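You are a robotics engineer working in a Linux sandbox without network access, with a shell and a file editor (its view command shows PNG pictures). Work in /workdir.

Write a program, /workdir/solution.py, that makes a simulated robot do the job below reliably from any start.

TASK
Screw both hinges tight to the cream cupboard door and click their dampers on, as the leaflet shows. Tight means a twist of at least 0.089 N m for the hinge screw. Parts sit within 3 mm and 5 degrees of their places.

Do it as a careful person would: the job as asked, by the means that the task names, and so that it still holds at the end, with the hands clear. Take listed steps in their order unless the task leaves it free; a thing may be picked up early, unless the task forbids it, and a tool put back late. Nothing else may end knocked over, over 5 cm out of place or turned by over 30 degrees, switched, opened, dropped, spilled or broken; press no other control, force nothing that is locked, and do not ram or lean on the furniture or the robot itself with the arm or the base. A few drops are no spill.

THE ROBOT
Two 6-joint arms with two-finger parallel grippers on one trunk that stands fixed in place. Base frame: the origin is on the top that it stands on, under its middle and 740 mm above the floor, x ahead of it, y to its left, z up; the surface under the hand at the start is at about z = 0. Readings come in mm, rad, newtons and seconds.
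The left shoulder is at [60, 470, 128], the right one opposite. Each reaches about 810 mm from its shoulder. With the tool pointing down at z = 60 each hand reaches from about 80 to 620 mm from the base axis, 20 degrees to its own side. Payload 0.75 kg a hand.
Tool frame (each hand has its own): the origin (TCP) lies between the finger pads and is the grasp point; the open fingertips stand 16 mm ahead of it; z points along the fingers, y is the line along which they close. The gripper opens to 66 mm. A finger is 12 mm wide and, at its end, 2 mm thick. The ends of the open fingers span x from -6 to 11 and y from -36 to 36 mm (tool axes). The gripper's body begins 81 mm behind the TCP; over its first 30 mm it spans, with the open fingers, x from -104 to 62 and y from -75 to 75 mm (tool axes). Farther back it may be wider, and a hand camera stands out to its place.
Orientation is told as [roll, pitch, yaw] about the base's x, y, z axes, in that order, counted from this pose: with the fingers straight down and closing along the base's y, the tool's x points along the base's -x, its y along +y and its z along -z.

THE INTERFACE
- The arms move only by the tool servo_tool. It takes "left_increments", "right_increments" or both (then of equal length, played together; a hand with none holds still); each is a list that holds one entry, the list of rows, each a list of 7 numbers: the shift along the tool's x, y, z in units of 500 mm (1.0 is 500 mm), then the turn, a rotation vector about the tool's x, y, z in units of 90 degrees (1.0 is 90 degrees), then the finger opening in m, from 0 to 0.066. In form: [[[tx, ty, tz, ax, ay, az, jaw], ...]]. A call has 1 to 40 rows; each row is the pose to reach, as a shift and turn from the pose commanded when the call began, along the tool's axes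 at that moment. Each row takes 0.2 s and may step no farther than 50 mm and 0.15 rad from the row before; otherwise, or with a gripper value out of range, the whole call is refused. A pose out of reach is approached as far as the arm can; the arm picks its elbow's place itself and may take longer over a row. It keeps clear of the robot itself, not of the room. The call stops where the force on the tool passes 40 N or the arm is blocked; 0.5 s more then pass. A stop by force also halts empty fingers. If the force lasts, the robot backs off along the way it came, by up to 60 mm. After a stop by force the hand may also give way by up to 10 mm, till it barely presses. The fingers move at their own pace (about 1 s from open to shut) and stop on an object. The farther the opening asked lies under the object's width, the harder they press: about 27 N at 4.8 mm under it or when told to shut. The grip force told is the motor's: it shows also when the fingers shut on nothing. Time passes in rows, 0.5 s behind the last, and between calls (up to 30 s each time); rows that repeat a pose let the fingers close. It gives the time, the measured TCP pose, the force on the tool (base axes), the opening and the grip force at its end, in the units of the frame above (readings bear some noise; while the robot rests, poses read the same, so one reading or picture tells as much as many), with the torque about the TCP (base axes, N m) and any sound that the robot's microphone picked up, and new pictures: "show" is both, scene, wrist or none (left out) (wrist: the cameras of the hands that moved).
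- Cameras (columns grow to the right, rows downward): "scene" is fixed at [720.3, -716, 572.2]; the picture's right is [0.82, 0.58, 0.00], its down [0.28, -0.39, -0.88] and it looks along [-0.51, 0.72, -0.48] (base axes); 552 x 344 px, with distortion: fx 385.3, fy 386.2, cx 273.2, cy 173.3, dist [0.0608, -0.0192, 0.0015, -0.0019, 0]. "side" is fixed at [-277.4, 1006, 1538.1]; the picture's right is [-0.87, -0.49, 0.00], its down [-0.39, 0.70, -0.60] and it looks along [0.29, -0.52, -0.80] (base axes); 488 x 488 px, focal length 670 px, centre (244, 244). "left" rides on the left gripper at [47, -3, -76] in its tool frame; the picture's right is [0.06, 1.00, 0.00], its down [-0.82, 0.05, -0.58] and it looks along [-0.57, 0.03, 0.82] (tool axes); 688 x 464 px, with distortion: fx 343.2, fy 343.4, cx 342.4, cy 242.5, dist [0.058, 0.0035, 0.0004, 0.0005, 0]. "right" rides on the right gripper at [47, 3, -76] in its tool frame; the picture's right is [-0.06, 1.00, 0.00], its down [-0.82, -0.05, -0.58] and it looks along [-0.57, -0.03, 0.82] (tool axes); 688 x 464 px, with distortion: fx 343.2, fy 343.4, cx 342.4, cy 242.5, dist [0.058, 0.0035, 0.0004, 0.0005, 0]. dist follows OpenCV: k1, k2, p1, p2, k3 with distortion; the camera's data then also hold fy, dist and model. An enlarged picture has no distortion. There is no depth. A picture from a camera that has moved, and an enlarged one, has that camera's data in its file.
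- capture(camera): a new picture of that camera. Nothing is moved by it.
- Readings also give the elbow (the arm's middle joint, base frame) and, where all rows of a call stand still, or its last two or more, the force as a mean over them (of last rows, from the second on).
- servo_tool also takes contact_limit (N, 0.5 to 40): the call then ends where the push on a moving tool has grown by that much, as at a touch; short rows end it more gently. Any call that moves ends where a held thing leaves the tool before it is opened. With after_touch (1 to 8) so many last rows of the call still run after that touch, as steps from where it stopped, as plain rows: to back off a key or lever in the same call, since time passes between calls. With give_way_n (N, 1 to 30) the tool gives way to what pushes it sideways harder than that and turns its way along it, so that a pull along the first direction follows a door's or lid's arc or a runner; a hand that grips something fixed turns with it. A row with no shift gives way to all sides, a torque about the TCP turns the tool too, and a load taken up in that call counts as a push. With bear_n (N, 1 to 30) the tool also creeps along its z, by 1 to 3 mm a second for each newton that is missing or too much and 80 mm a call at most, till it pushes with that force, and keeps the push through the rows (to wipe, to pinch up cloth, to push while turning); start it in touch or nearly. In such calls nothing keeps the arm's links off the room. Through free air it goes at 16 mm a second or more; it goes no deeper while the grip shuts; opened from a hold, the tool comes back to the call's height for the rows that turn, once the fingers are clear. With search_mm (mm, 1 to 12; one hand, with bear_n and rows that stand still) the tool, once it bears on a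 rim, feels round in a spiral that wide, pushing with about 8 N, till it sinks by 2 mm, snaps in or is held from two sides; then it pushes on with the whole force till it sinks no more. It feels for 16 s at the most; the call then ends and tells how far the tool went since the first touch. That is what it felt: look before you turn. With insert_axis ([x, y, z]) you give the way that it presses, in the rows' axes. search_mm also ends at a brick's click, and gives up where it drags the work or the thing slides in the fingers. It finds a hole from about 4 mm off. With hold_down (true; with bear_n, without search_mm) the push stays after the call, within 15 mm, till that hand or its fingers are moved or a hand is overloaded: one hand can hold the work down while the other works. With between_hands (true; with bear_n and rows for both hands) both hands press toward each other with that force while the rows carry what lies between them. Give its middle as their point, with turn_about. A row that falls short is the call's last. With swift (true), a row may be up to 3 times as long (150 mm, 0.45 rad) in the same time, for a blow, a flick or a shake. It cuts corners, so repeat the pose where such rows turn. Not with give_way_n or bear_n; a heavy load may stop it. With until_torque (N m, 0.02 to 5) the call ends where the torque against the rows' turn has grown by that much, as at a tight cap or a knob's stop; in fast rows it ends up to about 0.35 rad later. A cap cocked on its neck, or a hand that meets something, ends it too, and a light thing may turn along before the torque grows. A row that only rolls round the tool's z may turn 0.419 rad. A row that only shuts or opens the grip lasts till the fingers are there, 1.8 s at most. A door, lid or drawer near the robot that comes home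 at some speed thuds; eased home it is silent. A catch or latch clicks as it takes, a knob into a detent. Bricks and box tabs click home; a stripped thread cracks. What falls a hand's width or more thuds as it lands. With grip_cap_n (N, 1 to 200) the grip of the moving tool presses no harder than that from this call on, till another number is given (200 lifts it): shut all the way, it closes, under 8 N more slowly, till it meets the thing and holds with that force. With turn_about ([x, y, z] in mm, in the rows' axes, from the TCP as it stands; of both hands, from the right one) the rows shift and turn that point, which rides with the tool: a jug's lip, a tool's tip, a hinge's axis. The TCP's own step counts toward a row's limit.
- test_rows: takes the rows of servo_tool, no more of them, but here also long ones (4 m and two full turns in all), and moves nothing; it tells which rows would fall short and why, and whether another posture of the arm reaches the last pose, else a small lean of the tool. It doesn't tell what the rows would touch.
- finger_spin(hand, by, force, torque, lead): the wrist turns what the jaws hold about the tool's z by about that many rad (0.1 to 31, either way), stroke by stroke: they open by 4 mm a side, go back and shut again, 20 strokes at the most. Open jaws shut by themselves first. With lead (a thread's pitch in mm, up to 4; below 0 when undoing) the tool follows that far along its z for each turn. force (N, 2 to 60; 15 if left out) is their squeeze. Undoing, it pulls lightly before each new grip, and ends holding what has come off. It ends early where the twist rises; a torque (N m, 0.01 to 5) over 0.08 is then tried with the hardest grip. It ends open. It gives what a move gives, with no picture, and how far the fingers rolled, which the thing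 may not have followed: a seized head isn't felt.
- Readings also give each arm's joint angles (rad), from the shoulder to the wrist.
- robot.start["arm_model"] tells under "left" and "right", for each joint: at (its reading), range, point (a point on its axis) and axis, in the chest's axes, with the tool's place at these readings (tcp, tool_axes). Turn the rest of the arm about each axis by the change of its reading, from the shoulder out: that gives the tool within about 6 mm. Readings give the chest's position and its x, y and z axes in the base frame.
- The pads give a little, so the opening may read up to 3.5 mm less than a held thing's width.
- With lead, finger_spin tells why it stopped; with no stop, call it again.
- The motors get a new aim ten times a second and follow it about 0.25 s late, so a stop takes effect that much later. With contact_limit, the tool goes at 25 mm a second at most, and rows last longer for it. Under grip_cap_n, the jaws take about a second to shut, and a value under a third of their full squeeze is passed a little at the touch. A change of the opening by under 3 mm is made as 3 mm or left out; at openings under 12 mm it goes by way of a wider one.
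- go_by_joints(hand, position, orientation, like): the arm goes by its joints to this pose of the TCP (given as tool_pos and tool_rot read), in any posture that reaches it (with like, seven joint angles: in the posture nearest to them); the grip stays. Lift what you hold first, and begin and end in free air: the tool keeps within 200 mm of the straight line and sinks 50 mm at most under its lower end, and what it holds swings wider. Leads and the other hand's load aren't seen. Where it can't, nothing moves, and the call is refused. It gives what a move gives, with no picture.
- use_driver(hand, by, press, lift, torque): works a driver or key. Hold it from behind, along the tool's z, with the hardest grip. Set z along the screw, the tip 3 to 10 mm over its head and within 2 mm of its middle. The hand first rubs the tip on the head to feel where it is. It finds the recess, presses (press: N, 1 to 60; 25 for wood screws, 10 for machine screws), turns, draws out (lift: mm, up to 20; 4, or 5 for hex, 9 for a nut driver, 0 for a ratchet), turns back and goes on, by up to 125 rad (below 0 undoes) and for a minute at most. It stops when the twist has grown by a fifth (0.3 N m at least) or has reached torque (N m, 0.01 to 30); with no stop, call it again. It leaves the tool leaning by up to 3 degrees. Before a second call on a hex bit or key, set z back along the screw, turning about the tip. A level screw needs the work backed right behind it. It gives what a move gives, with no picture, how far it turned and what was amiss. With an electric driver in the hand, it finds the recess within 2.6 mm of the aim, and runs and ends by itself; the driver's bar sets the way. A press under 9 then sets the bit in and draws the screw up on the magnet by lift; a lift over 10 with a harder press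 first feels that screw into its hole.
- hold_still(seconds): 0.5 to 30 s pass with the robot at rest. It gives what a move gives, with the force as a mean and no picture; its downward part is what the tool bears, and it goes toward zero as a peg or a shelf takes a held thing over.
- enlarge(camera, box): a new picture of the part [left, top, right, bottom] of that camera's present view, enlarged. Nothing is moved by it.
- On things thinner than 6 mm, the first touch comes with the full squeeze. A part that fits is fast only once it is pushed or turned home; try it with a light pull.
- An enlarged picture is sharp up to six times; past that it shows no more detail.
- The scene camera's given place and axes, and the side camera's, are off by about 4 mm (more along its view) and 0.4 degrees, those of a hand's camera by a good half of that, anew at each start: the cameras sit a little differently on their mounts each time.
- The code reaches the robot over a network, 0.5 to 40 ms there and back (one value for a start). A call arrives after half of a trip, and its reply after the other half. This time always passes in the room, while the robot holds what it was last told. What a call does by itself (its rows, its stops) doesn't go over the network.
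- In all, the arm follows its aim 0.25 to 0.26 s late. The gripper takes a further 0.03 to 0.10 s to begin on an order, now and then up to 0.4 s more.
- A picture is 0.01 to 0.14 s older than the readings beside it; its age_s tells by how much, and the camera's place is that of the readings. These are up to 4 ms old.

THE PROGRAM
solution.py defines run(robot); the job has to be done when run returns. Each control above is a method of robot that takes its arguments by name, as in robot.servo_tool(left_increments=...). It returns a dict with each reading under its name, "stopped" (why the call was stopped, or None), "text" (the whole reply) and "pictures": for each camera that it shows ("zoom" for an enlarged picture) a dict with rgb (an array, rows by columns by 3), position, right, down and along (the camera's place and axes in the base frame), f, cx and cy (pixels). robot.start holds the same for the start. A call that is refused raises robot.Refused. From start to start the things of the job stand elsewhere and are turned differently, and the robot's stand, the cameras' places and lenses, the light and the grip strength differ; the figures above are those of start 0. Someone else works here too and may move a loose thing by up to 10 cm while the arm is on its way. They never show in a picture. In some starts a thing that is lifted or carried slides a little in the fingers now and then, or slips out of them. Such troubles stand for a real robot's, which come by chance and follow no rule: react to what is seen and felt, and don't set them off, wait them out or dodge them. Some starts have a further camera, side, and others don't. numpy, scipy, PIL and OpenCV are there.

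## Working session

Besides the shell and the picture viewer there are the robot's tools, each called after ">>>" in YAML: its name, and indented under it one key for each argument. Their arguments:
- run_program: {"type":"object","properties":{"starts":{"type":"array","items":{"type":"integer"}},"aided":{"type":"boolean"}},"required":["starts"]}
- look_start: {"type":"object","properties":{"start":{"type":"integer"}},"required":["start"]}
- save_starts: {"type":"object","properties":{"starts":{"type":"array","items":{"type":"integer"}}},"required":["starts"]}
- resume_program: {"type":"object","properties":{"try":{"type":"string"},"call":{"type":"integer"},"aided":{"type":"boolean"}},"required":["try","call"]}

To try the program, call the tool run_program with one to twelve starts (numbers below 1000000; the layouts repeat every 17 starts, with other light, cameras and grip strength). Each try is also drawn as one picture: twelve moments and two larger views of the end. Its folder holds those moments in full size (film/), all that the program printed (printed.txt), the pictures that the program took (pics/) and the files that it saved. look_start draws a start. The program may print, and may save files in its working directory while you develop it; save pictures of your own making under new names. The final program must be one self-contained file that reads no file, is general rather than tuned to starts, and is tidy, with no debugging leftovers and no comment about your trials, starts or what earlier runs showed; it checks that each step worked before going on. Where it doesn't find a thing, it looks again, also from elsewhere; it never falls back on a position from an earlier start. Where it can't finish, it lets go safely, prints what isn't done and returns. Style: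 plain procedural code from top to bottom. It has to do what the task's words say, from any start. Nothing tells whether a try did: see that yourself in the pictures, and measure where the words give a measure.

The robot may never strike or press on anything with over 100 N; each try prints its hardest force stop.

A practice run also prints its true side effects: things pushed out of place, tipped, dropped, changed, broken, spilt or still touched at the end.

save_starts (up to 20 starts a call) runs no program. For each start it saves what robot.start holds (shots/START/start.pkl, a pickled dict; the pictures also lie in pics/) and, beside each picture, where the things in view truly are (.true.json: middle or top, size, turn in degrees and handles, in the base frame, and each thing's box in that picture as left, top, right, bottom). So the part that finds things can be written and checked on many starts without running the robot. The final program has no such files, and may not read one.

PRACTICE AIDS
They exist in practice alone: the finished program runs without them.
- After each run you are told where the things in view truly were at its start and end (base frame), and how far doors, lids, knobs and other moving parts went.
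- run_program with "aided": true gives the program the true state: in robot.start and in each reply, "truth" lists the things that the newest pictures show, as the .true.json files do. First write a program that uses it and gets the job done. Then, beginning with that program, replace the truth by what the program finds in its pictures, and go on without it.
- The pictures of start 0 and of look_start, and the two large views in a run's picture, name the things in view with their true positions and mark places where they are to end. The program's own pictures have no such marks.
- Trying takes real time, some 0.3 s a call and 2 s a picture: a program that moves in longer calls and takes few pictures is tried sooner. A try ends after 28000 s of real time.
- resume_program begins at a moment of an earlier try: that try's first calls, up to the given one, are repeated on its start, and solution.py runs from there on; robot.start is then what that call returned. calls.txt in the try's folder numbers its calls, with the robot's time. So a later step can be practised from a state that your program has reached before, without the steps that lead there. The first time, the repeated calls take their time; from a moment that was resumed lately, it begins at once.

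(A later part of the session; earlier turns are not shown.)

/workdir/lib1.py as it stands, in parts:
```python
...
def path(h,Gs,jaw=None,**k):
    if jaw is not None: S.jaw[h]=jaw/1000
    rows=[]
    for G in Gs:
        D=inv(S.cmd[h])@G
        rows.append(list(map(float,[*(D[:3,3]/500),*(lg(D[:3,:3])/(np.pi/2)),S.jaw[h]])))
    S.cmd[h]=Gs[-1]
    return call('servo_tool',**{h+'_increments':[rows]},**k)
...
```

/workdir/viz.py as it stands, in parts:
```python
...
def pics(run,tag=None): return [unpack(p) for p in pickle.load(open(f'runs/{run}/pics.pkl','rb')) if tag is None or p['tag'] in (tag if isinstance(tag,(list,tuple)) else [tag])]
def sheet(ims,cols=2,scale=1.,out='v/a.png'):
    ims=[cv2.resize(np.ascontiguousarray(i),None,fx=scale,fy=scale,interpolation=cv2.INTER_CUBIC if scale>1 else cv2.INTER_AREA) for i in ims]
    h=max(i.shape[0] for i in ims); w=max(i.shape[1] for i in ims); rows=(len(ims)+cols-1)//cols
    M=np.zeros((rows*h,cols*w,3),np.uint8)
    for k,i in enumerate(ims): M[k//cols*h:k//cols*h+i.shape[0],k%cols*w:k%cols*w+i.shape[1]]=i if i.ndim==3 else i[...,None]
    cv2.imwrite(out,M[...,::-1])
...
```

View /workdir/v/a.png

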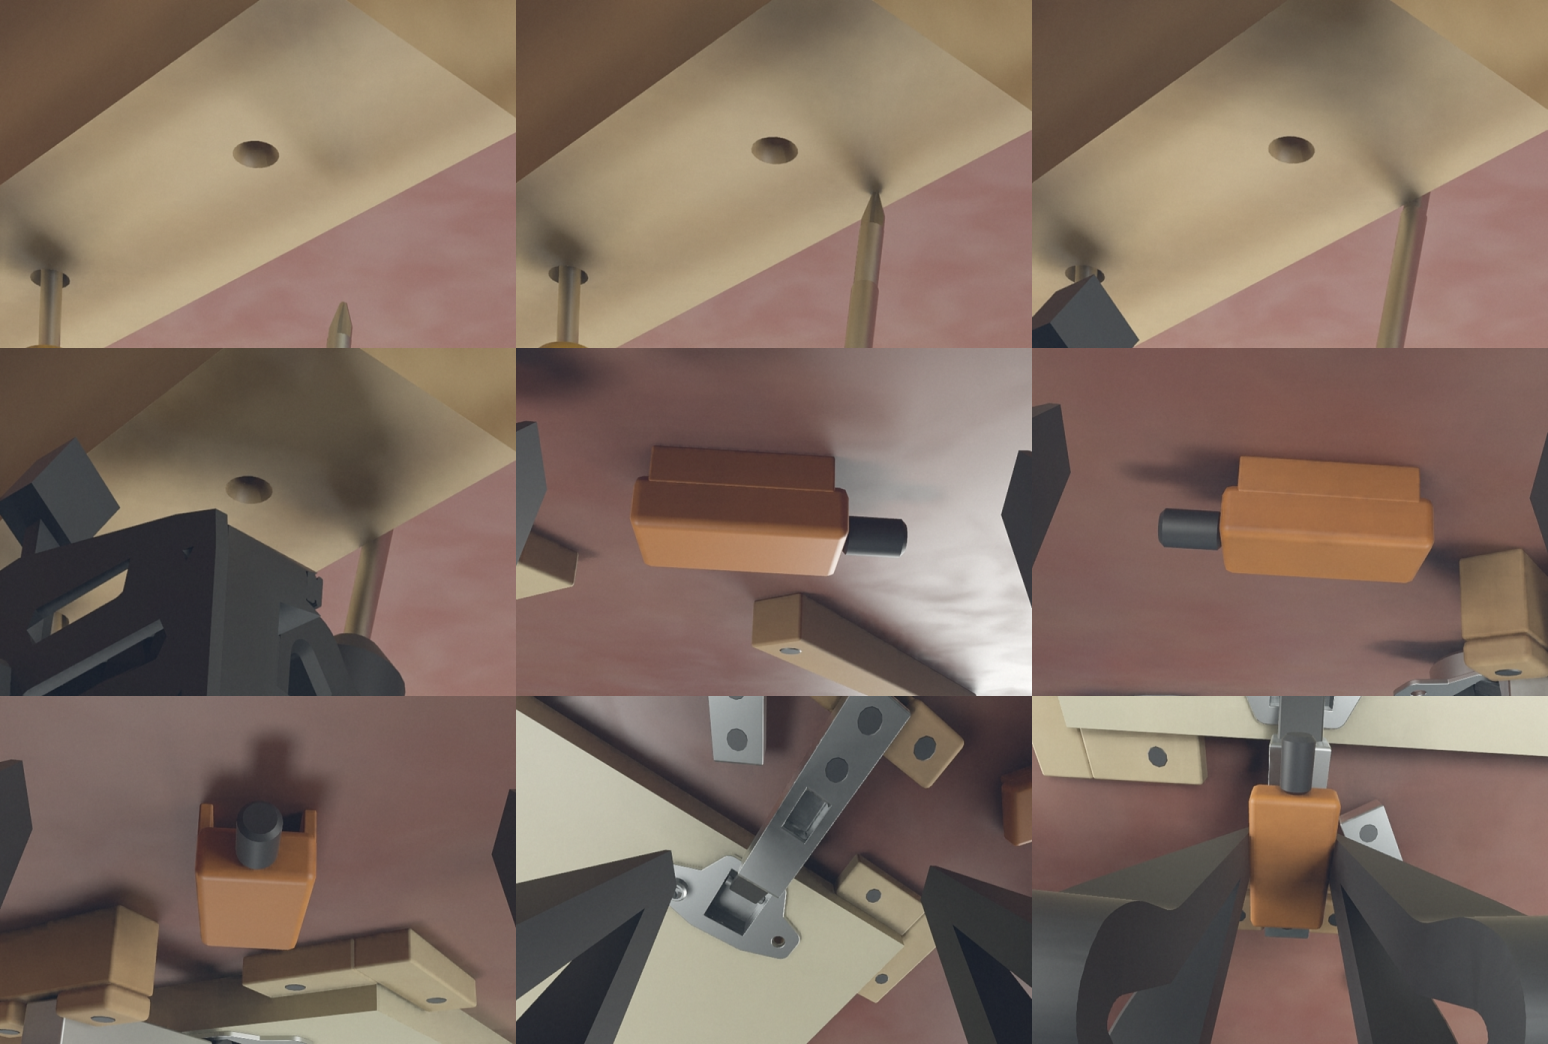

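```bash
cd /workdir && cat > t.py <<'E'
from viz import *
import os
ims=[]
for r in sorted(os.listdir('runs')):
    if r[:3] in ('025','026','027','028','029','030','031','032') and os.path.exists(f'runs/{r}/pics.pkl'):
        try: P=pics(r)
        except Exception as e: print(r,e); continue
        print(r,[(p['tag'],p['n']) for p in P][:30])
        for p in P:
            g=((p['rgb'][...,1]>1.3*p['rgb'][...,0].astype(float))&(p['rgb'][...,1]>50)).mean()
            if g>0.02: ims.append(cv2.resize(p['rgb'],(688,464)))
print(len(ims)); sheet(ims[::max(1,len(ims)//9)][:9],3,0.75)
E
python3 t.py
```

```text
025_start6 [('t', 304), ('t', 305), ('t', 326), ('t', 327), ('t', 348), ('t', 349)]
026_start6 [('a', 324), ('s', 334), ('s', 339), ('s', 344), ('s', 349), ('s', 354), ('s', 359), ('s', 364), ('s', 369), ('s', 374), ('s', 379), ('s', 384), ('s', 389), ('s', 394), ('s', 399)]
027_start6 [('s', 342), ('s', 353), ('s', 363), ('s', 372), ('s', 382), ('s', 391)]
028_start6 []
029_start6 []
030_start6 [('top', 299), ('a', 302), ('b', 304), ('b', 305), ('c', 307), ('d', 309)]
031_start6 [('a', 311), ('a', 315), ('a', 318), ('tip', 322), ('tip', 323), ('tip', 325), ('tip', 326)]
032_start6 [('h', 332), ('h', 334), ('h', 336), ('h', 338), ('h', 340), ('h', 342), ('h', 344), ('h', 346)]
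10
```

View /workdir/v/a.png

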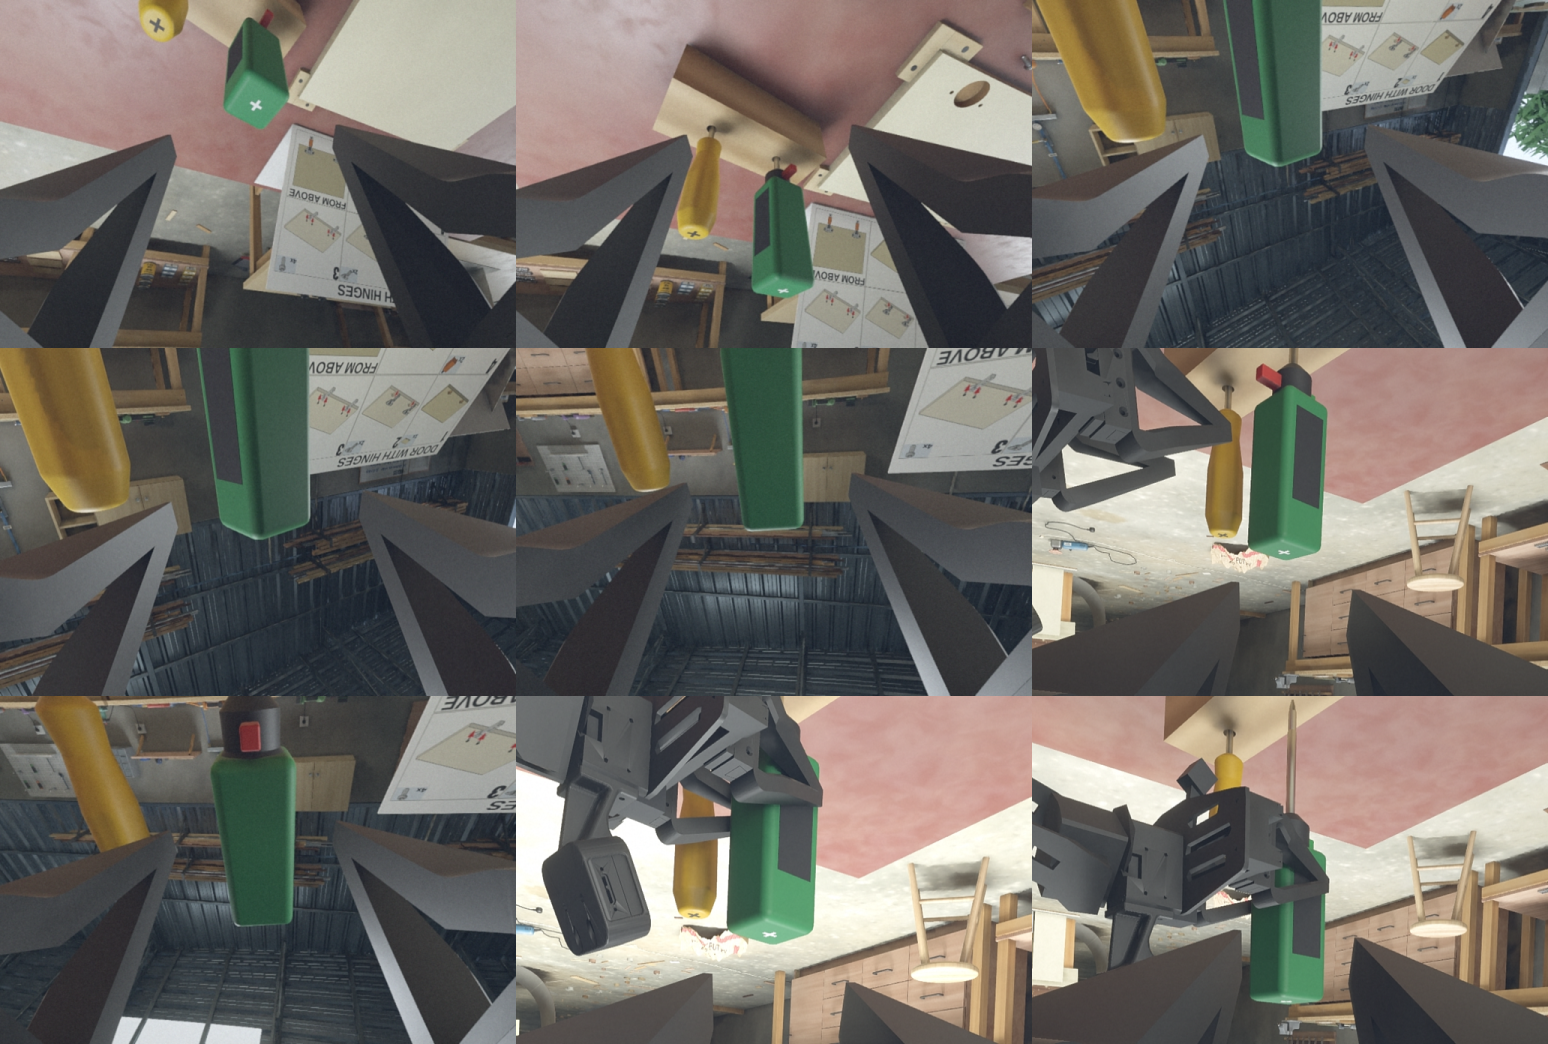

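```bash
cd /workdir && cat runs/033_start6/printed.txt | cut -c1-200 | tail -32; sed -n '/^def main/,$p' runs/033_start6/solution.py; cat runs/037_start6/printed.txt | cut -c1-170 | tail -22;  sed -n '/^def main/,$p' runs/037_start6/solution.py
```

```text
   stroke [ 0.38 -0.37 -0.86]
358 hover r p [-96.35  75.99  39.46] miss [-0.38  0.37  4.86] [-0.1  -0.09 -0.27] F [0.3, 1.3, 1.8] w 41.6 32.8 
   0.5743958 0.8068181818181818 0.6747022 0.9852941176470589
   0.6670414 0.9318181818181818 0.782142 1.0
head [-94.74  75.92  35.17] bit [-95.73  77.12  42.15] read [-96.35  75.99  39.46] off [-0.99  1.19  6.99]
   stroke [ 0.62 -0.46 -2.4 ]
   stroke [ 0.21 -1.14 -1.03]
   stroke [-0.12  0.34 -1.03]
365 hover r p [-94.87  74.09  39.63] miss [ 0.12 -0.34  5.03] [-0.02 -0.12  0.06] F [0.1, 3.1, 1.3] w 41.6 33.0 
saved hov call 365 t 508.2
366 plunge r p [-95.27  75.05  30.11] miss [-0.29  0.63 -4.49] [ 0.33 -0.02  0.01] F [-0.5, 0.2, 3.4] w 41.6 32.9 
368 F3 r p [-95.15  75.1   29.77] miss [-0.16  0.68 -4.83] [ 0.61  0.21 -0.27] F [0.0, 1.6, 4.2] w 41.6 32.7 
     [ -8.22  -5.67  -8.25 -12.47  -1.29   8.8 ] [-0.28, 0.22, 0.0] []
370 F6 r p [-95.04  75.16  28.98] miss [-0.05  0.74 -5.62] [ 0.51  0.09 -0.21] F [-0.6, 0.8, 5.8] w 41.6 32.3 
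     [ -8.45  -1.76  -2.42 -11.09   3.24  11.79] [-0.09, 0.0, 0.06] []
372 F9 r p [-95.2   74.75  27.69] miss [-0.21  0.33 -6.91] [ 0.51  0.43 -0.21] F [1.4, 3.1, 6.5] w 41.6 32.6 
     [-6.66  2.62  2.04 -8.2   6.77  6.05] [0.4, -0.15, 0.04] []
374 F12 r p [-95.35  74.17  25.73] miss [-0.36 -0.25 -8.87] [0.15 0.22 0.11] F [-0.5, 2.4, 7.0] w 41.6 33.0 
     [-5.76  6.03  6.66  2.43  9.48  4.63] [0.39, -0.31, 0.01] []
376 F15 r p [-95.52  73.74  22.71] miss [ -0.54  -0.68 -11.89] [ 0.24  0.84 -0.18] F [1.7, 2.8, 8.1] w 41.6 32.3 
     [-4.61  6.88 10.86 -3.84 15.95  1.57] [0.41, -0.15, 0.05] []
378 F18 r p [-95.76  72.02  19.44] miss [ -0.77  -2.4  -15.16] [-0.32  0.65 -0.01] F [1.0, 6.5, 8.2] w 41.6 33.0 
     [-4.45 10.33 12.53  1.03 18.05  4.44] [0.5, -0.35, 0.0] []
380 F21 r p [-96.5   71.35  17.55] miss [ -1.52  -3.08 -17.05] [-0.55  0.71  0.04] F [1.8, 3.1, 12.2] w 41.6 32.1 
     [-5.18 14.56 15.52  1.56 21.19  7.97] [0.01, -0.2, 0.41] ['heard: click']
382 F24 r p [-96.42  71.01  17.43] miss [ -1.43  -3.41 -17.17] [-0.4   0.95 -0.14] F [1.6, 4.3, 15.1] w 41.6 32.8 
     [-4.42 20.63 18.78 -1.9  27.01  7.53] [-0.23, 0.01, 0.1] []
384 F27 r p [-96.38  71.13  17.51] miss [ -1.39  -3.29 -17.09] [-0.26  1.2  -0.36] F [2.5, 4.5, 15.8] w 41.6 32.4 
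     [-4.6  26.16 24.4  -8.46 30.84  7.62] [0.29, -0.15, 0.15] []
386 wait r p [-96.42  70.87  17.42] miss [ -1.43  -3.55 -17.18] [-0.29  1.21 -0.31] F [0.7, 3.0, 16.6] w 41.6 32.2 
[]
saved st call 387 t 530.4
def main(robot,arms,end,G,tip):
    L,R=arms['left'],arms['right']; P=apply(G,tip)
    order=[-40,-130]
    for k in range(4):
        s,b=two(robot,L,R,P,tip,order); order=order[::-1]
        if norm((b-s)[:2])<.8: break
        G=shifted(G,(s-b)*[1,1,0])
        end=hov(robot,R,shifted(G,UP*4),tip,.5); say(robot,R,'hover',G,tip)
    save(robot,'hov',(arms,end,G,tip))
    stroke(robot,R,end,(-3,-6,-8,-10)); say(robot,R,'plunge',G,tip); keep(robot,'h',zoom(robot,L,P,20))
    a0=R['aim']
    for F in(3,6,9,12,15,18,21,24,27):
        play(robot,R,[a0+strain(R,R['q'],-UP*f,tip) for f in(F-2,F-1,F,F,F,F)]); say(robot,R,'F%d'%F,G,tip); print('    ',(R['aim']-R['q'])*1000,R['reply']['right_moment'],R['reply']['text'].split('chest axes')[1].split('\n',1)[1:])
        keep(robot,'h',zoom(robot,L,P,20))
    r=robot.hold_still(seconds=3); take_readings(R,r); say(robot,R,'wait',G,tip); print(R['reply']['text'].split('chest axes')[1].split('\n',1)[1:])
    keep(robot,'h',zoom(robot,L,P,20))
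    save(robot,'st',(arms,end,G,tip))
[-150.42   99.81   31.66] 0.8878504672897196
   stroke [0.97 0.75 0.03]
   stroke [-1.17 -0.59 -0.27]
   stroke [ 0.53 -0.04  0.27]
441 touch l p [-150.38   99.59   48.31] miss [-0.18 -0.41  1.61] [-0.2  -0.16 -0.34] F [0.8, -0.2, 9.3] w 10.5 0.6 
442 F4 l p [-150.43   99.47   48.23] miss [-0.23 -0.53  1.53] [-0.2  -0.27 -0.34] F [2.7, -2.2, 13.2] w 10.5 1.1 
    None
443 F8 l p [-150.44   99.43   48.22] miss [-0.24 -0.57  1.52] [-0.31 -0.33 -0.41] F [2.4, -2.9, 16.1] w 10.5 1.0 
    None
444 F12 l p [-150.49   99.65   48.25] miss [-0.29 -0.35  1.55] [-0.2  -0.39 -0.41] F [-0.3, 2.2, 16.4] w 10.1 0.1 
    None
445 F16 l p [-150.49   99.54   48.15] miss [-0.29 -0.46  1.45] [-0.2  -0.39 -0.41] F [0.9, 0.0, 20.6] w 10.1 0.1 
    None
446 F20 l p [-150.49   99.65   48.15] miss [-0.29 -0.35  1.45] [-0.2  -0.39 -0.41] F [-1.8, 3.0, 22.9] w 10.1 0.0 
    None
447 F25 l p [-150.5    99.54   48.05] miss [-0.3  -0.46  1.35] [-0.2  -0.39 -0.41] F [1.1, -1.5, 27.9] w 10.3 0.1 
    None
448 F30 l p [-150.6    99.44   47.95] miss [-0.4  -0.56  1.25] [-0.21 -0.39 -0.41] F [5.5, -6.0, 34.1] w 10.5 0.7 
    None
[-150.31   99.77   31.62] 0.8416666666666667
def main(robot,arms,H,G,end):
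    L,R=arms['left'],arms['right']
    S=pose(BORES[0]+[SOCKET,0,2.6+9])
    def side():
        V=nearest(L,[(aimed(S[:3,3],leaned(rad(y),rad(-90),rad(a)),130,(-.5,0,.87)),0) for y in (-90,) for a in(50,)])
        go(robot,L,V,50); p=keep(robot,'s',zoom(robot,L,apply(S,[0,0,8]),30))
        F,sh=fit_edges([p],damper_model,S,np.array([2,.1,3,.003,.003,.003])); print(F[:3,3],sh)
    side()
    G=S@pose([0,0,DAMPER_TOP+16],attitude(0)); L['jaw']=10
    go(robot,L,shifted(G,UP*30),30); end=hov(robot,L,shifted(G,UP*6),(0,0,16),1); stroke(robot,L,end,(-4,-6)); say(robot,L,'touch',G)
    a0=L['aim']
    for f in(4,8,12,16,20,25,30):
        play(robot,L,[a0+strain(L,L['q'],-UP*k,(0,0,16)) for k in(f-2,f,f)]); say(robot,L,'F%d'%f,G); print('   ',L['reply'].get('heard'))
    play(robot,L,[a0]); L['jaw']=50; rise(robot,L,40)
    side()
    keep(robot,'r',look(robot,R))
```

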